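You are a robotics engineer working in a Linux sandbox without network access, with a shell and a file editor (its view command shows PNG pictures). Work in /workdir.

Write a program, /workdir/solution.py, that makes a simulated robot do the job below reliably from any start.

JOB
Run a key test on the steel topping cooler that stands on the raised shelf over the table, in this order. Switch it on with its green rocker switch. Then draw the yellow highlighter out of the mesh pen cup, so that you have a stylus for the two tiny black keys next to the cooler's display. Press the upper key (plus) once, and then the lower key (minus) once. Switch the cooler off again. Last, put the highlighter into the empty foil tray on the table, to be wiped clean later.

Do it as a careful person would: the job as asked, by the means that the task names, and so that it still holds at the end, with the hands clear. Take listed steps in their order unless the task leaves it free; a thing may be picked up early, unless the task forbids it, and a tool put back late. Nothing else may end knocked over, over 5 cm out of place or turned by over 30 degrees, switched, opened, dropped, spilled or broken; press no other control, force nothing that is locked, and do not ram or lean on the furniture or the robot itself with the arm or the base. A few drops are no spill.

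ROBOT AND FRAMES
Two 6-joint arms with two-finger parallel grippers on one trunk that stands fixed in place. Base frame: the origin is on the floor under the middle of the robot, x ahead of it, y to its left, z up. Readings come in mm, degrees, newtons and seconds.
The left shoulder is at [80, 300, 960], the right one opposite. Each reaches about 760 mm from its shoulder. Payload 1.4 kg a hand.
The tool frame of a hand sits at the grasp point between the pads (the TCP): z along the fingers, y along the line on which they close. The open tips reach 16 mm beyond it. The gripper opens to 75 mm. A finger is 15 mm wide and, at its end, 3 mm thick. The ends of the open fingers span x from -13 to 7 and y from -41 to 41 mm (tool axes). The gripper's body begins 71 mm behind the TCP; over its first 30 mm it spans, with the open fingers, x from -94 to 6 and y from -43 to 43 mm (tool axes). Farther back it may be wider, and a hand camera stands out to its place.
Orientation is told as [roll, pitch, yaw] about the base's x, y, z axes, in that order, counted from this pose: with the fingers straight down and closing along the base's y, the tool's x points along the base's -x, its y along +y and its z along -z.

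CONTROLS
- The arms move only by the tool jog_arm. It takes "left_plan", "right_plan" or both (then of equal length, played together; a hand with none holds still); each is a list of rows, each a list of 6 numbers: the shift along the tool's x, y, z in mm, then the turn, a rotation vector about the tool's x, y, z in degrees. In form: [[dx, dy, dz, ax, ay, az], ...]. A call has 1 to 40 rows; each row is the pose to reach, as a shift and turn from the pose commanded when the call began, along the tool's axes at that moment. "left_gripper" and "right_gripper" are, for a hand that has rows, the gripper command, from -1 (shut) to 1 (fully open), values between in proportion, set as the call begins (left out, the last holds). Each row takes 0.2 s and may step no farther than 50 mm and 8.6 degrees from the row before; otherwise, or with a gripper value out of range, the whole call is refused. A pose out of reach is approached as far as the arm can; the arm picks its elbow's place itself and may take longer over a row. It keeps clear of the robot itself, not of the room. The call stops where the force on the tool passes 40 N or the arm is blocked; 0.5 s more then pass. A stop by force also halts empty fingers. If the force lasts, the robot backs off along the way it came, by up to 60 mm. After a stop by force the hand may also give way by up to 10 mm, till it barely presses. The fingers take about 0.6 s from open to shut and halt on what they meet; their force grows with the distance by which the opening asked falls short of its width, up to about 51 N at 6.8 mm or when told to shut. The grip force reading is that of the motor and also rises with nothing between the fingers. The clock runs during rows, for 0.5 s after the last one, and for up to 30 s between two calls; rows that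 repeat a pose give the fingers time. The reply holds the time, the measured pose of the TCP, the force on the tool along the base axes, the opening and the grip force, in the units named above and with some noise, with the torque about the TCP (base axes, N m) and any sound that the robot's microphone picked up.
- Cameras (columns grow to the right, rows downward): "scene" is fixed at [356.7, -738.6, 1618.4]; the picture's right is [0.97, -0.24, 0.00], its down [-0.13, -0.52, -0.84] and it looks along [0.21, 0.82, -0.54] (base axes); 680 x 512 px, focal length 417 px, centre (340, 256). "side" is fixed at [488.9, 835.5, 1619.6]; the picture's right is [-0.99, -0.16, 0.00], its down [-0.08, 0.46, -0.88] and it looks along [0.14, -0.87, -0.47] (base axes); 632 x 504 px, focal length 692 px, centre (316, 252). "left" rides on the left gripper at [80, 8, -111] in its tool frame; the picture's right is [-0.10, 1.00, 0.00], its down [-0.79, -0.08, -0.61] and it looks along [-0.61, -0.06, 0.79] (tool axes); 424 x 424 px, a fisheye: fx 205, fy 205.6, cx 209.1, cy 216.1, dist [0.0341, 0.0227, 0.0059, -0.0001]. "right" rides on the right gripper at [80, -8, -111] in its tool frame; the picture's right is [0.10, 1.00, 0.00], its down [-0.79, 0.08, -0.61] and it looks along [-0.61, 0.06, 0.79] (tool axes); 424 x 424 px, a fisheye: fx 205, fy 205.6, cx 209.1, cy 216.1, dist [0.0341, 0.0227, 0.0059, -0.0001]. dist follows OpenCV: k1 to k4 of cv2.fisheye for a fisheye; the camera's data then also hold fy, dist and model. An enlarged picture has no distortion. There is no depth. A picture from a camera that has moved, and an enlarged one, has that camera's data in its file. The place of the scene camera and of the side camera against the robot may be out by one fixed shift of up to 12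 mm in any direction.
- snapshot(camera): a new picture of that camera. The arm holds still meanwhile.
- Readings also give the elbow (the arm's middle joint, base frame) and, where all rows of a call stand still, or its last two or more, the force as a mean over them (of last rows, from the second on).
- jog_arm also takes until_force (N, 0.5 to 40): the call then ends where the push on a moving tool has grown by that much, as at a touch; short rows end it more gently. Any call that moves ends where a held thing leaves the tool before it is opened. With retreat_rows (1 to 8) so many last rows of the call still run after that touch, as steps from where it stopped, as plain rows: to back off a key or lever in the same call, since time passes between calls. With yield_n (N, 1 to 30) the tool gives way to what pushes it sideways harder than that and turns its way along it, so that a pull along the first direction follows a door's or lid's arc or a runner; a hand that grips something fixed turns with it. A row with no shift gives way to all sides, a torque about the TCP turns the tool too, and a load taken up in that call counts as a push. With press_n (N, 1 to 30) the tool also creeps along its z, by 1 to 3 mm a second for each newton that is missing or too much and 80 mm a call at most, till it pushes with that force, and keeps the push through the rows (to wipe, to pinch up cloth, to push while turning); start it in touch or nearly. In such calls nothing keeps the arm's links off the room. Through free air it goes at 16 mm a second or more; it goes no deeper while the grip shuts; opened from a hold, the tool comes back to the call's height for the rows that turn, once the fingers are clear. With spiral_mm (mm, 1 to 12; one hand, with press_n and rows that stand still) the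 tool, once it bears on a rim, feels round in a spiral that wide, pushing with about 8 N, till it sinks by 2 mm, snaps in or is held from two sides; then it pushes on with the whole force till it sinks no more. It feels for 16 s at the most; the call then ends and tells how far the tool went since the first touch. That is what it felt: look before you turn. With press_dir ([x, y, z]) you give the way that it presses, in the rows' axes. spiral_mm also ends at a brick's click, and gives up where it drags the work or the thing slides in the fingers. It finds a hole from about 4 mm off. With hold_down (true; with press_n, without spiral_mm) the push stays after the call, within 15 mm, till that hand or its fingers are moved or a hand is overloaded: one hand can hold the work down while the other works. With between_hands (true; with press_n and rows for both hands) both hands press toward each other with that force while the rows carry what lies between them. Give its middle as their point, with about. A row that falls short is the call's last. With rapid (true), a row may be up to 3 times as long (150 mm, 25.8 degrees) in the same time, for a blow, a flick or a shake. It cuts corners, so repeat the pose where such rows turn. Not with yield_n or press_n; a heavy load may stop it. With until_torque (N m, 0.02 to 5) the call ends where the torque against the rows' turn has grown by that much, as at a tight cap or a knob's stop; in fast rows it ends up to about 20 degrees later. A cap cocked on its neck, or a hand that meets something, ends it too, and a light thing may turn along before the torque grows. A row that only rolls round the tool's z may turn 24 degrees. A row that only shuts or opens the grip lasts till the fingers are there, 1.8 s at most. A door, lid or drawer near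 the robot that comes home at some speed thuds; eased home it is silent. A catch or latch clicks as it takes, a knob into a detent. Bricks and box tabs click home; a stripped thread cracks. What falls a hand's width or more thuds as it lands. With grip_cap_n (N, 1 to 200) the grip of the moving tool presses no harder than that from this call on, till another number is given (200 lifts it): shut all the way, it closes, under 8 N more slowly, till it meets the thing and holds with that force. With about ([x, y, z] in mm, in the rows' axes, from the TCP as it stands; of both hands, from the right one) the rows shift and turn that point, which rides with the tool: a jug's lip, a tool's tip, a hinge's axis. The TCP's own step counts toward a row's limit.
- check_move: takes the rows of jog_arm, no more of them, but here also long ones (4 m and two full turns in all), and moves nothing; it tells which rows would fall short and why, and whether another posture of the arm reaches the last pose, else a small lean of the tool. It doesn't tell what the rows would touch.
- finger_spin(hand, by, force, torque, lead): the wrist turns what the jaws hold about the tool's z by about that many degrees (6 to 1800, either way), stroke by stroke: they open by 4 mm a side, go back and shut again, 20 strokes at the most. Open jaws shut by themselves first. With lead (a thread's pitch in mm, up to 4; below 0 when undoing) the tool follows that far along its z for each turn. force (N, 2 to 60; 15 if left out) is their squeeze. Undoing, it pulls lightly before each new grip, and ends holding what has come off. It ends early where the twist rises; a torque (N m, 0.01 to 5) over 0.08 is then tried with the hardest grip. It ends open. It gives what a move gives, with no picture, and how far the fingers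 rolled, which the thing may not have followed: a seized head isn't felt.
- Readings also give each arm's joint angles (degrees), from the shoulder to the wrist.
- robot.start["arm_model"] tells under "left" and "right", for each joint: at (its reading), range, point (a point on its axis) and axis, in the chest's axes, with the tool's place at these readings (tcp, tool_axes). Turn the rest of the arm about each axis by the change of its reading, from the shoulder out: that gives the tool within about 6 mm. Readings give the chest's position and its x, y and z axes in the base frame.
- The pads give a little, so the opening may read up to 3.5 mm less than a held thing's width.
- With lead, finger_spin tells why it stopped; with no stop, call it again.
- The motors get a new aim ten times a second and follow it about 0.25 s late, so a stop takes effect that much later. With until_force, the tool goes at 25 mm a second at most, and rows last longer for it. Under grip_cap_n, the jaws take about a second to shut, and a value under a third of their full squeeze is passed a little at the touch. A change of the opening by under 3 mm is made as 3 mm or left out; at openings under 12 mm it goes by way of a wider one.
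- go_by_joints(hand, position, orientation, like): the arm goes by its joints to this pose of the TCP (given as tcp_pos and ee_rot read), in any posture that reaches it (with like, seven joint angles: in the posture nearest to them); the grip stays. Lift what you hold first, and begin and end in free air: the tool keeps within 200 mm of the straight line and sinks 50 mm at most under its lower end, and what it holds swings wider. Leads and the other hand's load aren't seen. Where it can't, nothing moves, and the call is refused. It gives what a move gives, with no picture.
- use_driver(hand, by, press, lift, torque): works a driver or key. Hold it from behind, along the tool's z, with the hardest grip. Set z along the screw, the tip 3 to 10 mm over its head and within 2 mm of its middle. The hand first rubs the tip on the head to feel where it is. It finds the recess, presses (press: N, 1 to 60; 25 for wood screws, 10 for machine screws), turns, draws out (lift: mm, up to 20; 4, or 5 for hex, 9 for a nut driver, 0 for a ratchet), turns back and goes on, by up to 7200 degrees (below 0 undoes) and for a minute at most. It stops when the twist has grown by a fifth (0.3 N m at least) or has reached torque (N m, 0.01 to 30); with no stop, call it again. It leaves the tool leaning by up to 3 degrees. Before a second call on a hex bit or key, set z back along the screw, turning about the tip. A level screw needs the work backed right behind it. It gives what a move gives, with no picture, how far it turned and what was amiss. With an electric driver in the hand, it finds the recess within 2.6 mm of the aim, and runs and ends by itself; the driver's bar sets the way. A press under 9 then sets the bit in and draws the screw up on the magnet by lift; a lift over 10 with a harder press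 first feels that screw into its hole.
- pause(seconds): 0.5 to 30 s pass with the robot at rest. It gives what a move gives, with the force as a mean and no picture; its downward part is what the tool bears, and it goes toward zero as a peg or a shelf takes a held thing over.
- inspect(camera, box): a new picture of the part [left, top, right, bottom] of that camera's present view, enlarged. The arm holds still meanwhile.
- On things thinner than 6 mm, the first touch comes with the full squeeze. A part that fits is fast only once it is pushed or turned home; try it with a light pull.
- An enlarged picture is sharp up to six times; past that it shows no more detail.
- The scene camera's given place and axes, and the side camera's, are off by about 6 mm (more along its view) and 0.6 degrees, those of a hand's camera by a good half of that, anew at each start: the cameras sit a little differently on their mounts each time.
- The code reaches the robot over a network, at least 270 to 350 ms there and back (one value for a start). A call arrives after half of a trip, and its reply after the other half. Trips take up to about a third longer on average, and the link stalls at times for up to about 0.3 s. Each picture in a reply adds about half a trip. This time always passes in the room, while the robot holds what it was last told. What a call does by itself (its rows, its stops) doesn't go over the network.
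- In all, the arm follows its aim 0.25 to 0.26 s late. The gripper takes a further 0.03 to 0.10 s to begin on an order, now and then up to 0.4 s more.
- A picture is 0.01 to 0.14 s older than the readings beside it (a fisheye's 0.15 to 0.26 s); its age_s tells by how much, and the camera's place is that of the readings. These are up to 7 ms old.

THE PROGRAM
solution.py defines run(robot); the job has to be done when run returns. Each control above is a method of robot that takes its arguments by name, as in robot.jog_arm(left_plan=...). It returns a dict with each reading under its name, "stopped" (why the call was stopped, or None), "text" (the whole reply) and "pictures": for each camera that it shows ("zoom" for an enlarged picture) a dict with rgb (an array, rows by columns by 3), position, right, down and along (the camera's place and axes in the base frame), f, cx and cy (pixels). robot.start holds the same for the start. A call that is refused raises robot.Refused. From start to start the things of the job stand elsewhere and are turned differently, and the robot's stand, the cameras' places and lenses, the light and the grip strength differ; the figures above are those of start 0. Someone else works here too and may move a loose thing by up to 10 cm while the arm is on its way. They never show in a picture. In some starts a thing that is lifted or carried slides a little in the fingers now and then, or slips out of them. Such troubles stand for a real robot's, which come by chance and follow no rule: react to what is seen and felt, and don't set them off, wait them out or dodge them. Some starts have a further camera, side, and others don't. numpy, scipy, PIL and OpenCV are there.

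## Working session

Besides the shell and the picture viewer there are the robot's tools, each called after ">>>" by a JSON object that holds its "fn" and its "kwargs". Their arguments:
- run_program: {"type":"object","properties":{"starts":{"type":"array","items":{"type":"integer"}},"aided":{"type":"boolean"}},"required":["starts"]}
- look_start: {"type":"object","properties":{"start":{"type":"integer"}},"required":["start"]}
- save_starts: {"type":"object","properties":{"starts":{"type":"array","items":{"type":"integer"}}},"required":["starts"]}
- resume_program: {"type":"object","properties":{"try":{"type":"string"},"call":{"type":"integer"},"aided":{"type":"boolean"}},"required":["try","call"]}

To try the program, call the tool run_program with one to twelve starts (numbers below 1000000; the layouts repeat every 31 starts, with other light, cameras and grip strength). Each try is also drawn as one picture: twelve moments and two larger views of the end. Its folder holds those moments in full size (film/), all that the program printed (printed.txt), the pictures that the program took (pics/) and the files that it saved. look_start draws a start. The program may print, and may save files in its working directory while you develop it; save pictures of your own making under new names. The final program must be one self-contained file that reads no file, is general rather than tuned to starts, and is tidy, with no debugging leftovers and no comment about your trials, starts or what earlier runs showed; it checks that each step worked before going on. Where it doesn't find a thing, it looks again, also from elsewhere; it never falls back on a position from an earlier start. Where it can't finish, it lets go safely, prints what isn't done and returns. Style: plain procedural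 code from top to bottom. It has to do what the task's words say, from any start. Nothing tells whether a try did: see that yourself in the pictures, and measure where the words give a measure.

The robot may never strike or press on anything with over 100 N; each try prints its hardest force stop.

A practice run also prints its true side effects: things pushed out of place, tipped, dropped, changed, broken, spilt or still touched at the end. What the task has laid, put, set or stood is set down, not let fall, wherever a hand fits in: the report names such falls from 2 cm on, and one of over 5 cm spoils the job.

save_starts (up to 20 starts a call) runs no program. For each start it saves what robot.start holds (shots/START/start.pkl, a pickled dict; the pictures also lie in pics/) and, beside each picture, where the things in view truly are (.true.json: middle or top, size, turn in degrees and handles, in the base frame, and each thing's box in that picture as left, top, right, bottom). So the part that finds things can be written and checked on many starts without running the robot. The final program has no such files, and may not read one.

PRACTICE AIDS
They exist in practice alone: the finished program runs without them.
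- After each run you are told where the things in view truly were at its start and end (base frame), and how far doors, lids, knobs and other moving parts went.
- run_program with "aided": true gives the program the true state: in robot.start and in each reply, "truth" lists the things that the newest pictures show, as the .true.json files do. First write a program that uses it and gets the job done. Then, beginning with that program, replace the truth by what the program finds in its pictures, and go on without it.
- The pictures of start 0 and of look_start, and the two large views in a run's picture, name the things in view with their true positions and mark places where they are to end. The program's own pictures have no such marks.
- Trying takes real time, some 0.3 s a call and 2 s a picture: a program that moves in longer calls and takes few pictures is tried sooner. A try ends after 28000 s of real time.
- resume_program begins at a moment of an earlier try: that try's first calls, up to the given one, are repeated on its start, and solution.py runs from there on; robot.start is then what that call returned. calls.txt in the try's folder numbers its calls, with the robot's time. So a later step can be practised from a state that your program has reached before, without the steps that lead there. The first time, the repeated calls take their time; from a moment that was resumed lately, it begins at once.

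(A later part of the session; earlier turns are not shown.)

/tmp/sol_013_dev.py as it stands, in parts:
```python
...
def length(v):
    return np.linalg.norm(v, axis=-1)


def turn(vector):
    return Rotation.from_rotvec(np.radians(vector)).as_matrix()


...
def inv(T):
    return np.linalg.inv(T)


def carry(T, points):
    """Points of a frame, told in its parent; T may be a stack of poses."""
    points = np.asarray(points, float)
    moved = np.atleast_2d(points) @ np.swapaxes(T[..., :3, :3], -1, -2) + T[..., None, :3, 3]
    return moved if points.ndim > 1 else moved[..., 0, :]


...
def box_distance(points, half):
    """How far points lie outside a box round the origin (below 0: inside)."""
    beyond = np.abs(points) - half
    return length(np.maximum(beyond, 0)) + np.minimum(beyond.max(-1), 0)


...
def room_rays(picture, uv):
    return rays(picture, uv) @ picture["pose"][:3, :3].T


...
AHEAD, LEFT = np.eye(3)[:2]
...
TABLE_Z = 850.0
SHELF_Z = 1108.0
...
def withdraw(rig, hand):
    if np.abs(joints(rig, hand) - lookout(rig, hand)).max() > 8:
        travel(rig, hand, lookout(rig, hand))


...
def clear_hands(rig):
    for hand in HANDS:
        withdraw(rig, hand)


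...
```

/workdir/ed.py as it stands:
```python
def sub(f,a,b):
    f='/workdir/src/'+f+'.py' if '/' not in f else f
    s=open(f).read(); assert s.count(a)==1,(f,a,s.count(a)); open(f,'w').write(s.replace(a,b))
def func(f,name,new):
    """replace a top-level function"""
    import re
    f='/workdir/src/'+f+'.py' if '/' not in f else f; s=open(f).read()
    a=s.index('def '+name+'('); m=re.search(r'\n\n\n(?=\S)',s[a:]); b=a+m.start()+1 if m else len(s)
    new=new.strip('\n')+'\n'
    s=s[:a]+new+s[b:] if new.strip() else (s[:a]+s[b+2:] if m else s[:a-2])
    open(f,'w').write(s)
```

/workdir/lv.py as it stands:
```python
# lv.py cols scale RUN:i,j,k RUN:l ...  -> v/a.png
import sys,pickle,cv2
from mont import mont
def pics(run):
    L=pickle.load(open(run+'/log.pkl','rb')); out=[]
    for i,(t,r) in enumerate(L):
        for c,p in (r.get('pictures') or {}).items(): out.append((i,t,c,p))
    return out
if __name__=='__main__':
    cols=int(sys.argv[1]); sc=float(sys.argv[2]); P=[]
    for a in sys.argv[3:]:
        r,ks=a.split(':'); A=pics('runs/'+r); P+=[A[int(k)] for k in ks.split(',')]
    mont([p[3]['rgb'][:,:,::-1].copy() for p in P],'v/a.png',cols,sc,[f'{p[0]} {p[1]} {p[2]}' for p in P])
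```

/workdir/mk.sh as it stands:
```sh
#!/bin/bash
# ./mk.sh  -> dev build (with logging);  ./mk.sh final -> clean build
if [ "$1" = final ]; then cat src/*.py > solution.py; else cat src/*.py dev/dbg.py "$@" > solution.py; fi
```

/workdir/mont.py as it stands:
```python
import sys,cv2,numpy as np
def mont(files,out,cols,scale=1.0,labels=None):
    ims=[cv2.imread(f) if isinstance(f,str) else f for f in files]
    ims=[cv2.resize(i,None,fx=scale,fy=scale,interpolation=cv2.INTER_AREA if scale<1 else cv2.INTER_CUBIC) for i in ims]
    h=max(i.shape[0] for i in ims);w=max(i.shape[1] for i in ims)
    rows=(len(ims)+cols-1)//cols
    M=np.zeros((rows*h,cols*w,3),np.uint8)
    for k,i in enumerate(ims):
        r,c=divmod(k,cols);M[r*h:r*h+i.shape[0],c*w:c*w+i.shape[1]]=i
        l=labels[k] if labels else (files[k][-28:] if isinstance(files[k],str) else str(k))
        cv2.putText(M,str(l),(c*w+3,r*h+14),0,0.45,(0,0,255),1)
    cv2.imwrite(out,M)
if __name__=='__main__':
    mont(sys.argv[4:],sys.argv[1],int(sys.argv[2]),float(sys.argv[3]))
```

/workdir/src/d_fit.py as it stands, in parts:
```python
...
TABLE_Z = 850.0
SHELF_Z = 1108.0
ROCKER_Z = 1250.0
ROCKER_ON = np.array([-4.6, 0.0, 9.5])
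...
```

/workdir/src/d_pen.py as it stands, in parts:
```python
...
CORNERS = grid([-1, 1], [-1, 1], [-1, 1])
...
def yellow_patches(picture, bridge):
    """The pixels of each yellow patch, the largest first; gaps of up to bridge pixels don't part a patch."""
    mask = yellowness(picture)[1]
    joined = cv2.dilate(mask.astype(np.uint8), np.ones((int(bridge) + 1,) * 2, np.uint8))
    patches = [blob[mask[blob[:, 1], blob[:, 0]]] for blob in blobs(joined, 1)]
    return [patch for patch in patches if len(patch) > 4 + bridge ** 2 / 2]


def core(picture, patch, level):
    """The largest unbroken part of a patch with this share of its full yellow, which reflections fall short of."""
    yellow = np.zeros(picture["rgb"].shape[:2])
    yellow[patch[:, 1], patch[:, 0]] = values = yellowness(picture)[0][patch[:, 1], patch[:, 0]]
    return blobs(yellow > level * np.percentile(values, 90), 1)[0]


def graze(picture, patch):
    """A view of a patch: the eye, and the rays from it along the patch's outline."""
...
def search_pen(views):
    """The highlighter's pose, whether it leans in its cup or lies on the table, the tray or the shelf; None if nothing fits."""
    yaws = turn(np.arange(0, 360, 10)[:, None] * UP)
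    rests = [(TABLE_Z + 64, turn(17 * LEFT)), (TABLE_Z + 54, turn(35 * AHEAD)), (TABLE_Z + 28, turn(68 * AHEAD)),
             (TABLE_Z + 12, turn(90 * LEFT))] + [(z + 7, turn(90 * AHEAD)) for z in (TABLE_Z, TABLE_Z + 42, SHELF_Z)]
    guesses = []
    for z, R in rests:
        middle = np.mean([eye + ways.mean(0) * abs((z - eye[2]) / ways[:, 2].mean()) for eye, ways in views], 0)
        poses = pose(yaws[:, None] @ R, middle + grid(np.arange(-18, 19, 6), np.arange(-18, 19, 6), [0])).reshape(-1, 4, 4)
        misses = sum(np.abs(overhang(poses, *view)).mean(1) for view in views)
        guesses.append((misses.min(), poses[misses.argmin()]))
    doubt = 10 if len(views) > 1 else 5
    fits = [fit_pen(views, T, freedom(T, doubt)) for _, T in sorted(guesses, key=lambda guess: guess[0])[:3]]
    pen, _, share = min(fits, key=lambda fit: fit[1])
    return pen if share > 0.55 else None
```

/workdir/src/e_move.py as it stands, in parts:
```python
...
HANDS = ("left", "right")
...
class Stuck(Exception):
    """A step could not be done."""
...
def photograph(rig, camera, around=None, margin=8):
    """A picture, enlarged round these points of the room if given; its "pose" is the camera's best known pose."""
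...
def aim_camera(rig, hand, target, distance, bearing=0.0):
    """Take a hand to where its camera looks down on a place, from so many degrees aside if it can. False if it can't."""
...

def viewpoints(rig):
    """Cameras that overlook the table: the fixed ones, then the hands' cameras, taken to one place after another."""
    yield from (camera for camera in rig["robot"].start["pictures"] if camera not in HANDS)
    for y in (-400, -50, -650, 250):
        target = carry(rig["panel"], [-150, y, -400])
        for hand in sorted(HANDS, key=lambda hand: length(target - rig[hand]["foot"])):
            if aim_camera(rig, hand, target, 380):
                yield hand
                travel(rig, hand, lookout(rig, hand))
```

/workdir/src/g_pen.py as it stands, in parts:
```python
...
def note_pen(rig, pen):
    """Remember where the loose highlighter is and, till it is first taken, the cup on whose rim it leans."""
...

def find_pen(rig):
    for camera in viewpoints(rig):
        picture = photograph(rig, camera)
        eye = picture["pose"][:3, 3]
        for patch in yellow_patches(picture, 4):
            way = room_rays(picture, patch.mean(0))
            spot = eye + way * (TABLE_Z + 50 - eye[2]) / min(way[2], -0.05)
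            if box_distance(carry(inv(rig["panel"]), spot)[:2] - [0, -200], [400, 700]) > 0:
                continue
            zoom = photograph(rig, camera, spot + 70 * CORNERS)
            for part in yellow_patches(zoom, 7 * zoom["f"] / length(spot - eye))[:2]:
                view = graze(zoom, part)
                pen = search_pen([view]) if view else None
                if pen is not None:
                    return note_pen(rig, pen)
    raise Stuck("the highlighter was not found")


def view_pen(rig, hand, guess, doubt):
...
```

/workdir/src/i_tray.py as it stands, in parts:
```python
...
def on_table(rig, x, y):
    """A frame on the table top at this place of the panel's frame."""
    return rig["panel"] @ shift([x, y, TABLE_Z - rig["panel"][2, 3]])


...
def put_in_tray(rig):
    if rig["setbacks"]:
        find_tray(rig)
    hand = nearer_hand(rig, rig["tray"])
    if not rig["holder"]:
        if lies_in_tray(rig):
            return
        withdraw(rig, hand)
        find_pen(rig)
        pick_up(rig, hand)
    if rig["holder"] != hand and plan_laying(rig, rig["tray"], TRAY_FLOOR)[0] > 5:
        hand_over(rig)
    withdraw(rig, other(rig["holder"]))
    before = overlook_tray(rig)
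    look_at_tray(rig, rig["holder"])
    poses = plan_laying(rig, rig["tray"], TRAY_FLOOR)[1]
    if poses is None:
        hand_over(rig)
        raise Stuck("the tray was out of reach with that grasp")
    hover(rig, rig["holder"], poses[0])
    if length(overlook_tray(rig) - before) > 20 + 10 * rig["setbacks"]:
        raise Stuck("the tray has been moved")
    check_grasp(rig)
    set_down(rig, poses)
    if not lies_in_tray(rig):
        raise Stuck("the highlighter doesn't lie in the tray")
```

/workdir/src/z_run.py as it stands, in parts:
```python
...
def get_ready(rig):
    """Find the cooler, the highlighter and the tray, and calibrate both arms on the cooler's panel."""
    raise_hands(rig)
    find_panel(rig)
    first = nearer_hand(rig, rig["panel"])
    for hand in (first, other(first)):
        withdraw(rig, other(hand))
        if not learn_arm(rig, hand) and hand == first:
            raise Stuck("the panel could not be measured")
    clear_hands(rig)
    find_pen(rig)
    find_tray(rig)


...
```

>>> {"fn": "run_program", "kwargs": {"starts": [62,44,48,49,50,51,53,55,57,58,60,61]}}

```text
start 62: the program ran to its end; ended at 360 s after 222 calls; force stops 0; side effects: none; picture: runs/015_start62/film.png
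truly, at the start (base frame, mm): topping cooler power switch middle [760.0, 372.0, 1250.0], turned to -7.0 degrees (shut -7.0, open 7.0); highlighter middle [595.0, 58.0, 914.0], turned 7.0 degrees; topping cooler warmer key middle [761.0, 342.0, 1210.0], slid to -0.0 (shut 0.0, open 2.0); topping cooler colder key middle [761.0, 342.0, 1191.0], slid to -0.0 (shut 0.0, open 2.0); foil tray middle [678.0, -114.0, 871.0], turned 22.0 degrees; mesh pen cup middle [608.0, 62.0, 899.0], turned 7.0 degrees; pan divider bar middle [736.0, 400.0, 1115.0], turned 8.0 degrees
truly, at the end (base frame, mm): topping cooler power switch middle [760.0, 372.0, 1250.0], turned to -7.0 degrees (shut -7.0, open 7.0); highlighter middle [674.0, -117.0, 866.0], turned -130.0 degrees; topping cooler warmer key middle [761.0, 342.0, 1210.0], slid to -0.0 (shut 0.0, open 2.0); topping cooler colder key middle [761.0, 342.0, 1191.0], slid to -0.0 (shut 0.0, open 2.0); foil tray middle [681.0, -113.0, 871.0], turned 22.0 degrees; pan divider bar middle [736.0, 400.0, 1115.0], turned 8.0 degrees; mesh pen cup middle [607.0, 62.0, 899.0], turned 7.0 degrees
truly, parts that move: topping cooler power switch turns from -7 (shut) to 7 (open) degrees: -7 at the start, -7 to 7 on the way, -7 at the end; topping cooler warmer key slides from 0 (shut) to 2 (open) mm: -0 at the start, -0 to 2 on the way, -0 at the end; topping cooler colder key slides from 0 (shut) to 2 (open) mm: -0 at the start, -0 to 2 on the way, -0 at the end; desk fan speed dial turns from 0 (shut) to 180 (open) degrees: 0 at the start, 0 to 0 on the way, 0 at the end; tape roll turns from 0 (shut) to 360 (open) degrees: -0 at the start, -0 to -0 on the way, -0 at the end

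start 44: the program ran to its end; ended at 336 s after 198 calls; force stops 0; side effects: none; picture: runs/015_start44/film.png
truly, at the start (base frame, mm): topping cooler power switch middle [806.0, 249.0, 1250.0], turned to -7.0 degrees (shut -7.0, open 7.0); highlighter middle [578.0, -22.0, 914.0], turned -5.0 degrees; topping cooler warmer key middle [800.0, 220.0, 1210.0], slid to -0.0 (shut 0.0, open 2.0); topping cooler colder key middle [800.0, 220.0, 1191.0], slid to -0.0 (shut 0.0, open 2.0); foil tray middle [512.0, -320.0, 871.0], turned -78.0 degrees; mesh pen cup middle [591.0, -21.0, 899.0], turned -5.0 degrees
truly, at the end (base frame, mm): topping cooler power switch middle [806.0, 249.0, 1250.0], turned to -7.0 degrees (shut -7.0, open 7.0); highlighter middle [511.0, -314.0, 866.0], turned 36.0 degrees; topping cooler warmer key middle [800.0, 220.0, 1210.0], slid to -0.0 (shut 0.0, open 2.0); topping cooler colder key middle [800.0, 220.0, 1191.0], slid to -0.0 (shut 0.0, open 2.0); foil tray middle [518.0, -329.0, 871.0], turned -78.0 degrees; pan divider bar middle [787.0, 282.0, 1115.0], turned -5.0 degrees
truly, parts that move: topping cooler power switch turns from -7 (shut) to 7 (open) degrees: -7 at the start, -7 to 7 on the way, -7 at the end; topping cooler warmer key slides from 0 (shut) to 2 (open) mm: -0 at the start, -0 to 1.9 on the way, -0 at the end; topping cooler colder key slides from 0 (shut) to 2 (open) mm: -0 at the start, -0 to 1.7 on the way, -0 at the end; desk fan speed dial turns from 0 (shut) to 180 (open) degrees: 0 at the start, 0 to 0 on the way, 0 at the end; tape roll turns from 0 (shut) to 360 (open) degrees: -0 at the start, -0 to -0 on the way, -0 at the end; tray sealer power switch turns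 from -7 (shut) to 7 (open) degrees: -7 at the start, -7 to -7 on the way, -7 at the end; tray sealer head turns from 0 (shut) to 62 (open) degrees: -0 at the start, -0 to -0 on the way, -0 at the end

start 48: the program ran to its end; ended at 347 s after 204 calls; force stops 0; side effects: none; picture: runs/015_start48/film.png
truly, at the start (base frame, mm): topping cooler power switch middle [783.0, 308.0, 1250.0], turned to -7.0 degrees (shut -7.0, open 7.0); highlighter middle [576.0, 21.0, 914.0], turned -1.0 degrees; topping cooler warmer key middle [780.0, 278.0, 1210.0], slid to -0.0 (shut 0.0, open 2.0); topping cooler colder key middle [780.0, 278.0, 1191.0], slid to -0.0 (shut 0.0, open 2.0); foil tray middle [658.0, -276.0, 871.0], turned -11.0 degrees; mesh pen cup middle [589.0, 22.0, 899.0], turned -1.0 degrees; pan divider bar middle [763.0, 339.0, 1115.0], turned -1.0 degrees; tray sealer power switch middle [711.0, -615.0, 891.0], turned to -7.0 degrees (shut -7.0, open 7.0)
truly, at the end (base frame, mm): topping cooler power switch middle [783.0, 308.0, 1250.0], turned to -7.0 degrees (shut -7.0, open 7.0); highlighter middle [654.0, -281.0, 866.0], turned -142.0 degrees; topping cooler warmer key middle [780.0, 278.0, 1210.0], slid to -0.0 (shut 0.0, open 2.0); topping cooler colder key middle [780.0, 278.0, 1191.0], slid to -0.0 (shut 0.0, open 2.0); foil tray middle [666.0, -278.0, 871.0], turned -11.0 degrees; pan divider bar middle [763.0, 339.0, 1115.0], turned -1.0 degrees; mesh pen cup middle [589.0, 22.0, 899.0], turned -1.0 degrees
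truly, parts that move: topping cooler power switch turns from -7 (shut) to 7 (open) degrees: -7 at the start, -7 to 7 on the way, -7 at the end; topping cooler warmer key slides from 0 (shut) to 2 (open) mm: -0 at the start, -0 to 2 on the way, -0 at the end; topping cooler colder key slides from 0 (shut) to 2 (open) mm: -0 at the start, -0 to 2 on the way, -0 at the end; tray sealer power switch turns from -7 (shut) to 7 (open) degrees: -7 at the start, -7 to -7 on the way, -7 at the end; desk fan speed dial turns from 0 (shut) to 180 (open) degrees: 0 at the start, 0 to 0 on the way, 0 at the end; tape roll turns from 0 (shut) to 360 (open) degrees: -0 at the start, -0 to -0 on the way, -0 at the end; tray sealer head turns from 0 (shut) to 62 (open) degrees: -0 at the start, -0 to -0 on the way, -0 at the end; tray sealer film roll turns from 0 (shut) to 360 (open) degrees: -0 at the start, -0 to -0 on the way, -0 at the end

start 49: the program ran to its end; ended at 292 s after 181 calls; force stops 0; side effects: none; picture: runs/015_start49/film.png
truly, at the start (base frame, mm): topping cooler power switch middle [783.0, 305.0, 1250.0], turned to -7.0 degrees (shut -7.0, open 7.0); highlighter middle [591.0, 7.0, 914.0], turned 2.0 degrees; topping cooler warmer key middle [781.0, 275.0, 1210.0], slid to -0.0 (shut 0.0, open 2.0); topping cooler colder key middle [781.0, 275.0, 1191.0], slid to -0.0 (shut 0.0, open 2.0); foil tray middle [586.0, -163.0, 871.0], turned 153.0 degrees; mesh pen cup middle [604.0, 10.0, 899.0], turned 2.0 degrees; pan divider bar middle [761.0, 335.0, 1115.0], turned 3.0 degrees
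truly, at the end (base frame, mm): topping cooler power switch middle [783.0, 305.0, 1250.0], turned to -7.0 degrees (shut -7.0, open 7.0); highlighter middle [596.0, -172.0, 866.0], turned -100.0 degrees; topping cooler warmer key middle [781.0, 275.0, 1210.0], slid to -0.0 (shut 0.0, open 2.0); topping cooler colder key middle [781.0, 275.0, 1191.0], slid to -0.0 (shut 0.0, open 2.0); foil tray middle [594.0, -166.0, 871.0], turned 153.0 degrees; pan divider bar middle [761.0, 335.0, 1115.0], turned 3.0 degrees
truly, parts that move: topping cooler power switch turns from -7 (shut) to 7 (open) degrees: -7 at the start, -7 to 7 on the way, -7 at the end; topping cooler warmer key slides from 0 (shut) to 2 (open) mm: -0 at the start, -0 to 2 on the way, -0 at the end; topping cooler colder key slides from 0 (shut) to 2 (open) mm: -0 at the start, -0 to 2 on the way, -0 at the end; desk fan speed dial turns from 0 (shut) to 180 (open) degrees: 0 at the start, 0 to 0 on the way, 0 at the end; tape roll turns from 0 (shut) to 360 (open) degrees: -0 at the start, -0 to -0 on the way, -0 at the end

start 50: the program ran to its end; ended at 337 s after 211 calls; force stops 0; side effects: none; picture: runs/015_start50/film.png
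truly, at the start (base frame, mm): topping cooler power switch middle [778.0, 217.0, 1250.0], turned to -7.0 degrees (shut -7.0, open 7.0); highlighter middle [566.0, -66.0, 914.0], turned -2.0 degrees; topping cooler warmer key middle [774.0, 188.0, 1210.0], slid to -0.0 (shut 0.0, open 2.0); topping cooler colder key middle [774.0, 188.0, 1191.0], slid to -0.0 (shut 0.0, open 2.0); foil tray middle [577.0, -336.0, 871.0], turned 149.0 degrees; mesh pen cup middle [579.0, -65.0, 899.0], turned -2.0 degrees; pan divider bar middle [758.0, 249.0, 1115.0], turned -1.0 degrees
truly, at the end (base frame, mm): topping cooler power switch middle [778.0, 217.0, 1250.0], turned to -7.0 degrees (shut -7.0, open 7.0); highlighter middle [580.0, -336.0, 866.0], turned 176.0 degrees; topping cooler warmer key middle [774.0, 188.0, 1210.0], slid to -0.0 (shut 0.0, open 2.0); topping cooler colder key middle [774.0, 188.0, 1191.0], slid to -0.0 (shut 0.0, open 2.0); foil tray middle [581.0, -336.0, 871.0], turned 149.0 degrees; pan divider bar middle [758.0, 249.0, 1115.0], turned -1.0 degrees; mesh pen cup middle [578.0, -65.0, 899.0], turned -2.0 degrees
truly, parts that move: topping cooler power switch turns from -7 (shut) to 7 (open) degrees: -7 at the start, -7 to 7 on the way, -7 at the end; topping cooler warmer key slides from 0 (shut) to 2 (open) mm: -0 at the start, -0 to 2 on the way, -0 at the end; topping cooler colder key slides from 0 (shut) to 2 (open) mm: -0 at the start, -0 to 2 on the way, -0 at the end; desk fan speed dial turns from 0 (shut) to 180 (open) degrees: 0 at the start, 0 to 0 on the way, 0 at the end; tape roll turns from 0 (shut) to 360 (open) degrees: -0 at the start, -0 to -0 on the way, -0 at the end; tray sealer head turns from 0 (shut) to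 62 (open) degrees: -0 at the start, -0 to -0 on the way, -0 at the end

start 51: the program ran to its end; ended at 315 s after 189 calls; force stops 0; side effects: none; picture: runs/015_start51/film.png
truly, at the start (base frame, mm): topping cooler power switch middle [769.0, 203.0, 1250.0], turned to -7.0 degrees (shut -7.0, open 7.0); highlighter middle [562.0, -84.0, 914.0], turned -1.0 degrees; topping cooler warmer key middle [765.0, 174.0, 1210.0], slid to -0.0 (shut 0.0, open 2.0); topping cooler colder key middle [765.0, 174.0, 1191.0], slid to -0.0 (shut 0.0, open 2.0); foil tray middle [583.0, -332.0, 871.0], turned -87.0 degrees; mesh pen cup middle [575.0, -82.0, 899.0], turned -1.0 degrees; pan divider bar middle [748.0, 235.0, 1115.0], turned 0.0 degrees
truly, at the end (base frame, mm): topping cooler power switch middle [769.0, 203.0, 1250.0], turned to -7.0 degrees (shut -7.0, open 7.0); highlighter middle [577.0, -334.0, 866.0], turned 177.0 degrees; topping cooler warmer key middle [765.0, 174.0, 1210.0], slid to -0.0 (shut 0.0, open 2.0); topping cooler colder key middle [765.0, 174.0, 1191.0], slid to -0.0 (shut 0.0, open 2.0); foil tray middle [584.0, -335.0, 871.0], turned -87.0 degrees; pan divider bar middle [748.0, 235.0, 1115.0], turned 0.0 degrees; mesh pen cup middle [575.0, -82.0, 899.0], turned -1.0 degrees
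truly, parts that move: topping cooler power switch turns from -7 (shut) to 7 (open) degrees: -7 at the start, -7 to 7 on the way, -7 at the end; topping cooler warmer key slides from 0 (shut) to 2 (open) mm: -0 at the start, -0 to 2 on the way, -0 at the end; topping cooler colder key slides from 0 (shut) to 2 (open) mm: -0 at the start, -0 to 2 on the way, -0 at the end; desk fan speed dial turns from 0 (shut) to 180 (open) degrees: 0 at the start, 0 to 0 on the way, 0 at the end; tape roll turns from 0 (shut) to 360 (open) degrees: -0 at the start, -0 to -0 on the way, -0 at the end; tray sealer power switch turns from -7 (shut) to 7 (open) degrees: -7 at the start, -7 to -7 on the way, -7 at the end; tray sealer head turns from 0 (shut) to 62 (open) degrees: -0 at the start, -0 to -0 on the way, -0 at the end

start 53: the program ran to its end; ended at 180 s after 111 calls; force stops 0; side effects: none; picture: runs/015_start53/film.png
truly, at the start (base frame, mm): topping cooler power switch middle [419.0, 685.0, 1250.0], turned to -7.0 degrees (shut -7.0, open 7.0); highlighter middle [475.0, 335.0, 914.0], turned 44.0 degrees; topping cooler warmer key middle [438.0, 661.0, 1210.0], slid to -0.0 (shut 0.0, open 2.0); topping cooler colder key middle [438.0, 661.0, 1191.0], slid to -0.0 (shut 0.0, open 2.0); foil tray middle [667.0, 259.0, 871.0], turned 150.0 degrees; mesh pen cup middle [483.0, 346.0, 899.0], turned 44.0 degrees
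truly, at the end (base frame, mm): topping cooler power switch middle [419.0, 685.0, 1250.0], turned to 7.0 degrees (shut -7.0, open 7.0); highlighter middle [475.0, 335.0, 914.0], turned 44.0 degrees; topping cooler warmer key middle [438.0, 661.0, 1210.0], slid to -0.0 (shut 0.0, open 2.0); topping cooler colder key middle [438.0, 661.0, 1191.0], slid to -0.0 (shut 0.0, open 2.0); foil tray middle [667.0, 259.0, 871.0], turned 150.0 degrees; mesh pen cup middle [483.0, 346.0, 899.0], turned 44.0 degrees; pan divider bar middle [383.0, 693.0, 1115.0], turned 44.0 degrees
truly, parts that move: topping cooler power switch turns from -7 (shut) to 7 (open) degrees: -7 at the start, -7 to 7 on the way, 7 at the end; topping cooler warmer key slides from 0 (shut) to 2 (open) mm: -0 at the start, -0 to -0 on the way, -0 at the end; topping cooler colder key slides from 0 (shut) to 2 (open) mm: -0 at the start, -0 to -0 on the way, -0 at the end; desk fan speed dial turns from 0 (shut) to 180 (open) degrees: 0 at the start, 0 to 0 on the way, 0 at the end; tape roll turns from 0 (shut) to 360 (open) degrees: -0 at the start, -0 to -0 on the way, -0 at the end
Setback: the highlighter isn't where it was
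Setback: the highlighter isn't where it was
Setback: the highlighter isn't where it was
Setback: the highlighter isn't where it was
Setback: the highlighter isn't where it was
Setback: the highlighter isn't where it was
Setback: the highlighter isn't where it was
Setback: the highlighter isn't where it was
Not done: draw the highlighter, press plus, press minus, switch the cooler off, put the highlighter into the tray, take the hands away

start 55: the program ran to its end; ended at 288 s after 180 calls; force stops 0; side effects: none; picture: runs/015_start55/film.png
truly, at the start (base frame, mm): topping cooler power switch middle [446.0, 729.0, 1250.0], turned to -7.0 degrees (shut -7.0, open 7.0); highlighter middle [469.0, 376.0, 914.0], turned 38.0 degrees; topping cooler warmer key middle [462.0, 704.0, 1210.0], slid to -0.0 (shut 0.0, open 2.0); topping cooler colder key middle [462.0, 704.0, 1191.0], slid to -0.0 (shut 0.0, open 2.0); foil tray middle [574.0, 263.0, 871.0], turned -151.0 degrees; mesh pen cup middle [478.0, 385.0, 899.0], turned 38.0 degrees
truly, at the end (base frame, mm): topping cooler power switch middle [446.0, 729.0, 1250.0], turned to -7.0 degrees (shut -7.0, open 7.0); highlighter middle [577.0, 258.0, 866.0], turned -126.0 degrees; topping cooler warmer key middle [462.0, 704.0, 1210.0], slid to -0.0 (shut 0.0, open 2.0); topping cooler colder key middle [462.0, 704.0, 1191.0], slid to -0.0 (shut 0.0, open 2.0); foil tray middle [583.0, 263.0, 871.0], turned -151.0 degrees; mesh pen cup middle [478.0, 385.0, 899.0], turned 38.0 degrees; pan divider bar middle [410.0, 741.0, 1115.0], turned 39.0 degrees
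truly, parts that move: topping cooler power switch turns from -7 (shut) to 7 (open) degrees: -7 at the start, -7 to 7 on the way, -7 at the end; topping cooler warmer key slides from 0 (shut) to 2 (open) mm: -0 at the start, -0 to 2 on the way, -0 at the end; topping cooler colder key slides from 0 (shut) to 2 (open) mm: -0 at the start, -0 to 2 on the way, -0 at the end; tape roll turns from 0 (shut) to 360 (open) degrees: -0 at the start, -0 to -0 on the way, -0 at the end

start 57: the program ran to its end; ended at 345 s after 196 calls; force stops 0; side effects: none; picture: runs/015_start57/film.png
truly, at the start (base frame, mm): topping cooler power switch middle [763.0, 366.0, 1250.0], turned to -7.0 degrees (shut -7.0, open 7.0); highlighter middle [584.0, 60.0, 914.0], turned 5.0 degrees; topping cooler warmer key middle [762.0, 336.0, 1210.0], slid to -0.0 (shut 0.0, open 2.0); topping cooler colder key middle [762.0, 336.0, 1191.0], slid to -0.0 (shut 0.0, open 2.0); foil tray middle [614.0, -150.0, 871.0], turned -175.0 degrees; mesh pen cup middle [597.0, 63.0, 899.0], turned 4.0 degrees; pan divider bar middle [740.0, 395.0, 1115.0], turned 5.0 degrees
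truly, at the end (base frame, mm): topping cooler power switch middle [763.0, 366.0, 1250.0], turned to -7.0 degrees (shut -7.0, open 7.0); highlighter middle [618.0, -152.0, 866.0], turned -148.0 degrees; topping cooler warmer key middle [762.0, 336.0, 1210.0], slid to -0.0 (shut 0.0, open 2.0); topping cooler colder key middle [762.0, 336.0, 1191.0], slid to -0.0 (shut 0.0, open 2.0); foil tray middle [626.0, -150.0, 871.0], turned -175.0 degrees; pan divider bar middle [740.0, 395.0, 1115.0], turned 5.0 degrees; mesh pen cup middle [597.0, 63.0, 899.0], turned 4.0 degrees
truly, parts that move: topping cooler power switch turns from -7 (shut) to 7 (open) degrees: -7 at the start, -7 to 7 on the way, -7 at the end; topping cooler warmer key slides from 0 (shut) to 2 (open) mm: -0 at the start, -0 to 2 on the way, -0 at the end; topping cooler colder key slides from 0 (shut) to 2 (open) mm: -0 at the start, -0 to 2 on the way, -0 at the end; desk fan speed dial turns from 0 (shut) to 180 (open) degrees: 0 at the start, 0 to 0 on the way, 0 at the end; tape roll turns from 0 (shut) to 360 (open) degrees: -0 at the start, -0 to -0 on the way, -0 at the end; tray sealer power switch turns from -7 (shut) to 7 (open) degrees: -7 at the start, -7 to -7 on the way, -7 at the end

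start 58: the program ran to its end; ended at 189 s after 108 calls; force stops 0; side effects: none; picture: runs/015_start58/film.png
truly, at the start (base frame, mm): topping cooler power switch middle [473.0, 654.0, 1250.0], turned to -7.0 degrees (shut -7.0, open 7.0); highlighter middle [498.0, 300.0, 914.0], turned 39.0 degrees; topping cooler warmer key middle [490.0, 628.0, 1210.0], slid to -0.0 (shut 0.0, open 2.0); topping cooler colder key middle [490.0, 628.0, 1191.0], slid to -0.0 (shut 0.0, open 2.0); foil tray middle [660.0, 223.0, 871.0], turned -56.0 degrees; mesh pen cup middle [507.0, 310.0, 899.0], turned 39.0 degrees; pan divider bar middle [437.0, 665.0, 1115.0], turned 39.0 degrees
truly, at the end (base frame, mm): topping cooler power switch middle [473.0, 654.0, 1250.0], turned to 7.0 degrees (shut -7.0, open 7.0); highlighter middle [498.0, 300.0, 914.0], turned 39.0 degrees; topping cooler warmer key middle [490.0, 628.0, 1210.0], slid to -0.0 (shut 0.0, open 2.0); topping cooler colder key middle [490.0, 628.0, 1191.0], slid to -0.0 (shut 0.0, open 2.0); foil tray middle [660.0, 223.0, 871.0], turned -56.0 degrees; mesh pen cup middle [507.0, 310.0, 899.0], turned 39.0 degrees; pan divider bar middle [437.0, 665.0, 1115.0], turned 39.0 degrees; spice shaker middle [605.0, 606.0, 1415.0], turned -13.0 degrees
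truly, parts that move: topping cooler power switch turns from -7 (shut) to 7 (open) degrees: -7 at the start, -7 to 7 on the way, 7 at the end; topping cooler warmer key slides from 0 (shut) to 2 (open) mm: -0 at the start, -0 to -0 on the way, -0 at the end; topping cooler colder key slides from 0 (shut) to 2 (open) mm: -0 at the start, -0 to -0 on the way, -0 at the end; desk fan speed dial turns from 0 (shut) to 180 (open) degrees: 0 at the start, 0 to 0 on the way, 0 at the end; tape roll turns from 0 (shut) to 360 (open) degrees: -0 at the start, -0 to -0 on the way, -0 at the end
Setback: the highlighter isn't where it was
Setback: the highlighter isn't where it was
Setback: the highlighter isn't where it was
Setback: the highlighter isn't where it was
Setback: the highlighter isn't where it was
Setback: the highlighter isn't where it was
Setback: the highlighter isn't where it was
Setback: the highlighter isn't where it was
Not done: draw the highlighter, press plus, press minus, switch the cooler off, put the highlighter into the tray, take the hands away

start 60: the program ran to its end; ended at 347 s after 207 calls; force stops 0; side effects: none; picture: runs/015_start60/film.png
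truly, at the start (base frame, mm): topping cooler power switch middle [757.0, 259.0, 1250.0], turned to -7.0 degrees (shut -7.0, open 7.0); highlighter middle [557.0, -34.0, 914.0], turned 1.0 degrees; topping cooler warmer key middle [754.0, 229.0, 1210.0], slid to -0.0 (shut 0.0, open 2.0); topping cooler colder key middle [754.0, 229.0, 1191.0], slid to -0.0 (shut 0.0, open 2.0); foil tray middle [546.0, -276.0, 871.0], turned 34.0 degrees; mesh pen cup middle [570.0, -32.0, 899.0], turned 0.0 degrees; pan divider bar middle [736.0, 290.0, 1115.0], turned 1.0 degrees
truly, at the end (base frame, mm): topping cooler power switch middle [757.0, 259.0, 1250.0], turned to -7.0 degrees (shut -7.0, open 7.0); highlighter middle [547.0, -277.0, 866.0], turned 138.0 degrees; topping cooler warmer key middle [754.0, 229.0, 1210.0], slid to -0.0 (shut 0.0, open 2.0); topping cooler colder key middle [754.0, 229.0, 1191.0], slid to -0.0 (shut 0.0, open 2.0); foil tray middle [551.0, -276.0, 871.0], turned 34.0 degrees; pan divider bar middle [736.0, 290.0, 1115.0], turned 1.0 degrees; mesh pen cup middle [570.0, -32.0, 899.0], turned 0.0 degrees
truly, parts that move: topping cooler power switch turns from -7 (shut) to 7 (open) degrees: -7 at the start, -7 to 7 on the way, -7 at the end; topping cooler warmer key slides from 0 (shut) to 2 (open) mm: -0 at the start, -0 to 2 on the way, -0 at the end; topping cooler colder key slides from 0 (shut) to 2 (open) mm: -0 at the start, -0 to 2 on the way, -0 at the end; desk fan speed dial turns from 0 (shut) to 180 (open) degrees: 0 at the start, 0 to 0 on the way, 0 at the end; tape roll turns from 0 (shut) to 360 (open) degrees: -0 at the start, -0 to -0 on the way, -0 at the end; tray sealer power switch turns from -7 (shut)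 to 7 (open) degrees: -7 at the start, -7 to -7 on the way, -7 at the end

start 61: the program ran to its end; ended at 333 s after 217 calls; force stops 0; side effects: none; picture: runs/015_start61/film.png
truly, at the start (base frame, mm): topping cooler power switch middle [418.0, 745.0, 1250.0], turned to -7.0 degrees (shut -7.0, open 7.0); highlighter middle [452.0, 393.0, 914.0], turned 40.0 degrees; topping cooler warmer key middle [435.0, 720.0, 1210.0], slid to -0.0 (shut 0.0, open 2.0); topping cooler colder key middle [435.0, 720.0, 1191.0], slid to -0.0 (shut 0.0, open 2.0); foil tray middle [622.0, 287.0, 871.0], turned -63.0 degrees; mesh pen cup middle [461.0, 402.0, 899.0], turned 40.0 degrees
truly, at the end (base frame, mm): topping cooler power switch middle [418.0, 745.0, 1250.0], turned to -7.0 degrees (shut -7.0, open 7.0); highlighter middle [618.0, 288.0, 866.0], turned 145.0 degrees; topping cooler warmer key middle [435.0, 720.0, 1210.0], slid to -0.0 (shut 0.0, open 2.0); topping cooler colder key middle [435.0, 720.0, 1191.0], slid to -0.0 (shut 0.0, open 2.0); foil tray middle [627.0, 278.0, 871.0], turned -63.0 degrees; mesh pen cup middle [461.0, 402.0, 899.0], turned 40.0 degrees
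truly, parts that move: topping cooler power switch turns from -7 (shut) to 7 (open) degrees: -7 at the start, -7 to 7 on the way, -7 at the end; topping cooler warmer key slides from 0 (shut) to 2 (open) mm: -0 at the start, -0 to 2 on the way, -0 at the end; topping cooler colder key slides from 0 (shut) to 2 (open) mm: -0 at the start, -0 to 2 on the way, -0 at the end; tape roll turns from 0 (shut) to 360 (open) degrees: -0 at the start, -0 to -0 on the way, -0 at the end
Setback: the highlighter isn't where it was
```

```bash
cd /workdir && mkdir -p bak/src015 && cp src/* bak/src015/; for s in 53 58 61; do awk '/===== take_stylus/{f=1} f' runs/015_start$s/trace.txt | cut -c1-190 | head -20; done
```

```text
===== take_stylus
  pic 30 scene find_pen<take_stylus<attempt
  pic 31 scene find_pen<take_stylus<attempt
    fit_pen 1 [-10.5  -3.1  -1.6   0.    0.2   0. ] 14.3 0.86 [ 859.5  617.8 1111.9] tilt 90
    fit_pen 1 [-14.1 -10.8   2.5  -2.6   5.    0.4] 23.4 0.69 [1045.1  603.   899.9] tilt 33
    fit_pen 1 [-12.1  -3.1   0.1  -2.3   1.2  -0.2] 18.4 0.78 [1070.3  600.1  875.2] tilt 66
  fingers left 75 -> 75.1
  [108s] left travel<aim_camera<pick_up<take_stylus q [-12.  23.  61.  17. 107.   3.] miss [-0.5  1.  -0.8] spring [   5   61 -137   15   66  -25]
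  pic 32 left view_pen<pick_up<take_stylus<attempt
##### Setback: the highlighter isn't where it was
  [111s] left glide<back_off<attempt q [ -9.   9.  76.  15. 110.   4.] miss [-1.3  1.5 -5.1] spring [  7 -46 -36  44   3  21]
  [114s] left travel<withdraw<back_off<attempt q [ -0. -35. 118.  17.  90.   0.] miss [1.6 0.9 7. ] spring [  1 -85  91  71 -64 -11]
  pic 33 scene find_pen<take_stylus<attempt
  pic 34 scene find_pen<take_stylus<attempt
    fit_pen 1 [-10.5  -3.1  -1.7   0.   -0.3  -0. ] 14.3 0.86 [ 859.3  617.9 1111.9] tilt 90
    fit_pen 1 [-14.1 -10.9   2.5  -1.1   5.8   0.3] 23.4 0.71 [1045.1  603.   899.8] tilt 34
    fit_pen 1 [-12.3  -2.7   1.5  -1.1   2.9  -0.3] 18.3 0.80 [1071.2  599.3  876. ] tilt 67
  fingers left 75 -> 75.1
  [120s] left travel<aim_camera<pick_up<take_stylus q [-12.  23.  61.  17. 107.   3.] miss [ 1.2 -0.5  6. ] spring [  -6  -34  146 -101   40   30]
  pic 35 left view_pen<pick_up<take_stylus<attempt
===== take_stylus
  pic 30 scene find_pen<take_stylus<attempt
  pic 31 scene find_pen<take_stylus<attempt
    fit_pen 1 [ 0.8  2.3  1.3 -0.   4.6 -0. ] 3.8 0.96 [ 930.9  396.1 1117.3] tilt 90
    fit_pen 1 [ 1.5 -1.5  1.7 -2.7 -1.3 -0.1] 4.9 0.94 [1120.6  279.5  915.2] tilt 16
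    fit_pen 1 [ 0.1 -0.   0.9 -5.4 11.4  0. ] 9.0 0.94 [1130.8  275.8  904.7] tilt 31
  fingers left 75 -> 74.9
  [116s] left travel<aim_camera<pick_up<take_stylus q [-5. 34. 44. 23. 91.  0.] miss [-1.8 -1.6  3. ] spring [ 21  73 -57  51  43 -46]
  pic 32 left view_pen<pick_up<take_stylus<attempt
##### Setback: the highlighter isn't where it was
  [120s] left travel<withdraw<back_off<attempt q [ -0. -35. 118.  17.  90.   0.] miss [-0.6 -2.2  0.5] spring [ 11 -21   7 -21  11 -33]
  pic 33 scene find_pen<take_stylus<attempt
  pic 34 scene find_pen<take_stylus<attempt
    fit_pen 1 [ 0.5  2.2  1.6 -0.   4.5 -0. ] 3.4 0.96 [ 930.4  396.4 1117.2] tilt 90
    fit_pen 1 [ 1.6 -1.8  1.5 -2.3 -1.8 -0.1] 5.5 0.92 [1119.7  280.2  915. ] tilt 15
    fit_pen 1 [-0.4  0.   0.  -5.4 11.1  0.1] 9.1 0.94 [1129.5  277.   904.1] tilt 31
  fingers left 75 -> 74.9
  [126s] left travel<aim_camera<pick_up<take_stylus q [-5. 33. 44. 23. 91.  0.] miss [-0.9  0.1  1.2] spring [-44  71 -51  43  -7  24]
  pic 35 left view_pen<pick_up<take_stylus<attempt
##### Setback: the highlighter isn't where it was
===== take_stylus
  pic 32 scene find_pen<take_stylus<attempt
  pic 33 side find_pen<take_stylus<attempt
  pic 34 side find_pen<take_stylus<attempt
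    fit_pen 1 [ 3.4  1.7  2.  -0.  -1.1  0. ] 87.5 0.23 [ 783.9  612.  1116.7] tilt 90
    fit_pen 1 [-5.1  4.8  3.6 -0.1  3.1 -0.4] 95.7 0.18 [947.  557.1 883.8] tilt 68
    fit_pen 1 [ 4.4  4.2  0.3  0.  -5.8  0. ] 94.9 0.21 [944.2 557.2 903.2] tilt 90
    fit_pen 1 [-0.2  1.6 -0.   3.9 -2.9 -0.1] 1.8 1.00 [775.4 597.8 904.9] tilt 39
    fit_pen 1 [-2.6  0.6  0.7 -0.1  7.6 -0. ] 3.1 1.00 [770.8 600.2 915.4] tilt 25
    fit_pen 1 [ 4.4  6.2 -5.1 -9.7 -6.8  0.2] 7.8 1.00 [799.  579.5 881.8] tilt 58
  fingers left 75 -> 75.0
  [120s] left travel<aim_camera<pick_up<take_stylus q [-17.  41.  42.  42. 101.   8.] miss [-2.6 -3.5  0.5] spring [ -28  264 -397  201  -18  -20]
  pic 35 left view_pen<pick_up<take_stylus<attempt
##### Setback: the highlighter isn't where it was
  [124s] left travel<withdraw<back_off<attempt q [ -0. -35. 118.  17.  90.   0.] miss [-1.4  1.7  0.5] spring [ 92 -35  42 -57  43 -10]
  pic 36 scene find_pen<take_stylus<attempt
  pic 37 scene find_pen<take_stylus<attempt
    fit_pen 1 [ 0.8 -2.1 -2.1  0.8  0.8  0.1] 0.8 1.00 [459.6 380.6 911.7] tilt 18
    fit_pen 1 [-0.4 -0.3 -0.2  0.  -0.9 -0. ] 3.3 1.00 [513.8 356.6 856.7] tilt 90
    fit_pen 1 [-1.2 -1.5 -1.   4.4  0.  -0.1] 24.5 0.70 [507.8 358.3 863.2] tilt 90
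```

```bash
cd /workdir && python3 lv.py 3 0.7 015_start53:30,31,32 015_start58:30,31,32 015_start61:32,33,34; for s in 53 58 61; do grep -B3 -A5 "find_pen<get_ready" runs/015_start$s/trace.txt | grep -E "pic|fit"; done
```

```text
  pic 12 right sight_panel<learn_arm<get_ready<attempt
  pic 13 scene find_pen<get_ready<attempt
  pic 14 scene find_pen<get_ready<attempt
    fit_pen 1 [-10.5  -2.1  -0.3   0.    0.8  -0. ] 14.2 0.86 [ 860.7  617.4 1112.9] tilt 90
    fit_pen 1 [-14.1 -11.2   3.3  -0.1   5.9   0.3] 23.5 0.71 [1045.5  602.3  900.2] tilt 35
    fit_pen 1 [-12.1  -2.9   1.   -1.8   2.   -0.4] 18.3 0.78 [1070.9  599.7  875.7] tilt 66
  pic 15 scene find_tray<get_ready<attempt
  pic 14 right sight_panel<learn_arm<get_ready<attempt
  pic 15 right sight_panel<learn_arm<get_ready<attempt
  pic 16 scene find_pen<get_ready<attempt
  pic 17 scene find_pen<get_ready<attempt
    fit_pen 1 [ 0.5  2.2  1.5 -0.   4.5 -0. ] 3.4 0.96 [ 930.3  396.5 1117.2] tilt 90
    fit_pen 1 [ 1.6 -1.9  1.5 -2.3 -1.9 -0.1] 5.5 0.92 [1119.7  280.2  915. ] tilt 15
    fit_pen 1 [-0.4  0.   0.1 -6.8 10.1  0.1] 9.1 0.92 [1129.5  277.   904.1] tilt 30
  pic 18 scene find_tray<get_ready<attempt
  pic 12 right sight_panel<learn_arm<get_ready<attempt
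  pic 13 scene find_pen<get_ready<attempt
  pic 14 scene find_pen<get_ready<attempt
    fit_pen 1 [ 0.8 -2.1 -2.1  0.8  0.8  0.1] 0.8 1.00 [459.6 380.6 911.7] tilt 18
    fit_pen 1 [-0.4 -0.3 -0.2  0.  -0.9 -0. ] 3.3 1.00 [513.8 356.6 856.7] tilt 90
    fit_pen 1 [-1.2 -1.5 -0.9  4.5  0.  -0.1] 24.5 0.70 [507.9 358.2 863.2] tilt 90
  pic 15 scene find_tray<get_ready<attempt
```

View /workdir/v/a.png

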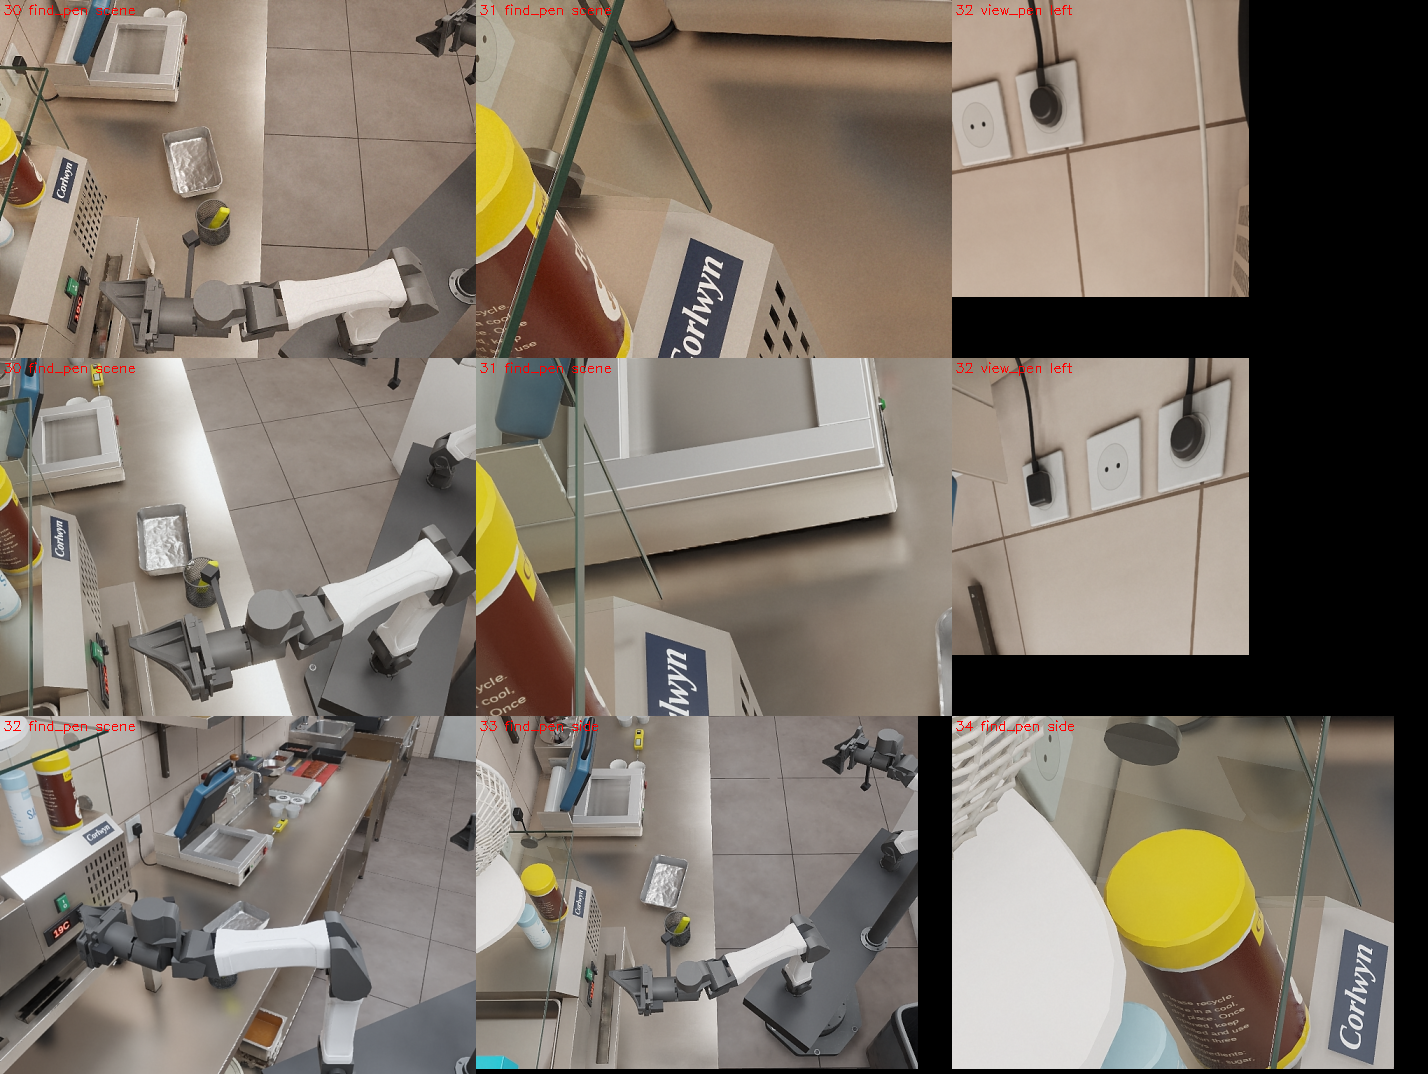

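```bash
cd /workdir && python3 - <<'E'
from ed import *
func('g_pen','find_pen','''def find_pen(rig):
    """Seek the loose highlighter on the open strip of the table in front of the shelf."""
    for camera in viewpoints(rig):
        picture = photograph(rig, camera)
        eye = picture["pose"][:3, 3]
        for patch in yellow_patches(picture, 4):
            way = room_rays(picture, patch.mean(0))
            spot = eye + way * (TABLE_Z + 50 - eye[2]) / min(way[2], -0.05)
            if box_distance(carry(inv(rig["panel"]), spot)[:2] - [-150, -200], [220, 700]) > 0:
                continue
            zoom = photograph(rig, camera, spot + 70 * CORNERS)
            for part in yellow_patches(zoom, 7 * zoom["f"] / length(spot - eye))[:2]:
                for view in (graze(zoom, part), graze(zoom, core(zoom, part, 0.4))):
                    pen = search_pen([view]) if view else None
                    if pen is not None:
                        return note_pen(rig, pen)
    raise Stuck("the highlighter was not found")
''')
sub('d_pen','''             (TABLE_Z + 12, turn(90 * LEFT))] + [(z + 7, turn(90 * AHEAD)) for z in (TABLE_Z, TABLE_Z + 42, SHELF_Z)]
''','''             (TABLE_Z + 7, turn(90 * AHEAD)), (TABLE_Z + 12, turn(90 * LEFT)), (TABLE_Z + 49, turn(90 * AHEAD))]
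''')
sub('d_pen','lies on the table, the tray or the shelf','lies on the table or the tray')
sub('d_fit','SHELF_Z = 1108.0\n','')
func('e_move','viewpoints','''def viewpoints(rig):
    """Cameras that overlook the table: the fixed ones, unless they keep failing, then the hands', at one place after another."""
    if not rig["holder"]:
        clear_hands(rig)
    if rig["setbacks"] % 4 < 3:
        yield from (camera for camera in rig["robot"].start["pictures"] if camera not in HANDS)
    for y in (-400, -50, -650, 250):
        target = on_table(rig, -150, y)[:3, 3]
        for hand in sorted(HANDS, key=lambda hand: length(target - rig[hand]["foot"])):
            if aim_camera(rig, hand, target, 380):
                yield hand
                withdraw(rig, hand)
''')
sub('z_run','''    clear_hands(rig)
    find_pen(rig)''','''    find_pen(rig)''')
sub('i_tray','''        withdraw(rig, hand)
        find_pen(rig)''','''        find_pen(rig)''')
E
./mk.sh; cat dev/data.py; ls t*.py | tr '\n' ' '; grep -l search_tray t*.py
```

```text
import json,glob,pickle,numpy as np
def shot(s):
    T={}
    for f in glob.glob(f'shots/{s}/pics/*.true.json'):
        for t in json.load(open(f))['things']: T[t['name']]=t
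    return pickle.load(open(f'shots/{s}/start.pkl','rb')),T
t1.py t10.py t11.py t12.py t13.py t14.py t15.py t16.py t17.py t18.py t19.py t2.py t20.py t21.py t22.py t3.py t30.py t31.py t32.py t33.py t34.py t35.py t36.py t37.py t38.py t39.py t4.py t40.py t5.py t6.py t7.py t8.py t9.py t11.py
```

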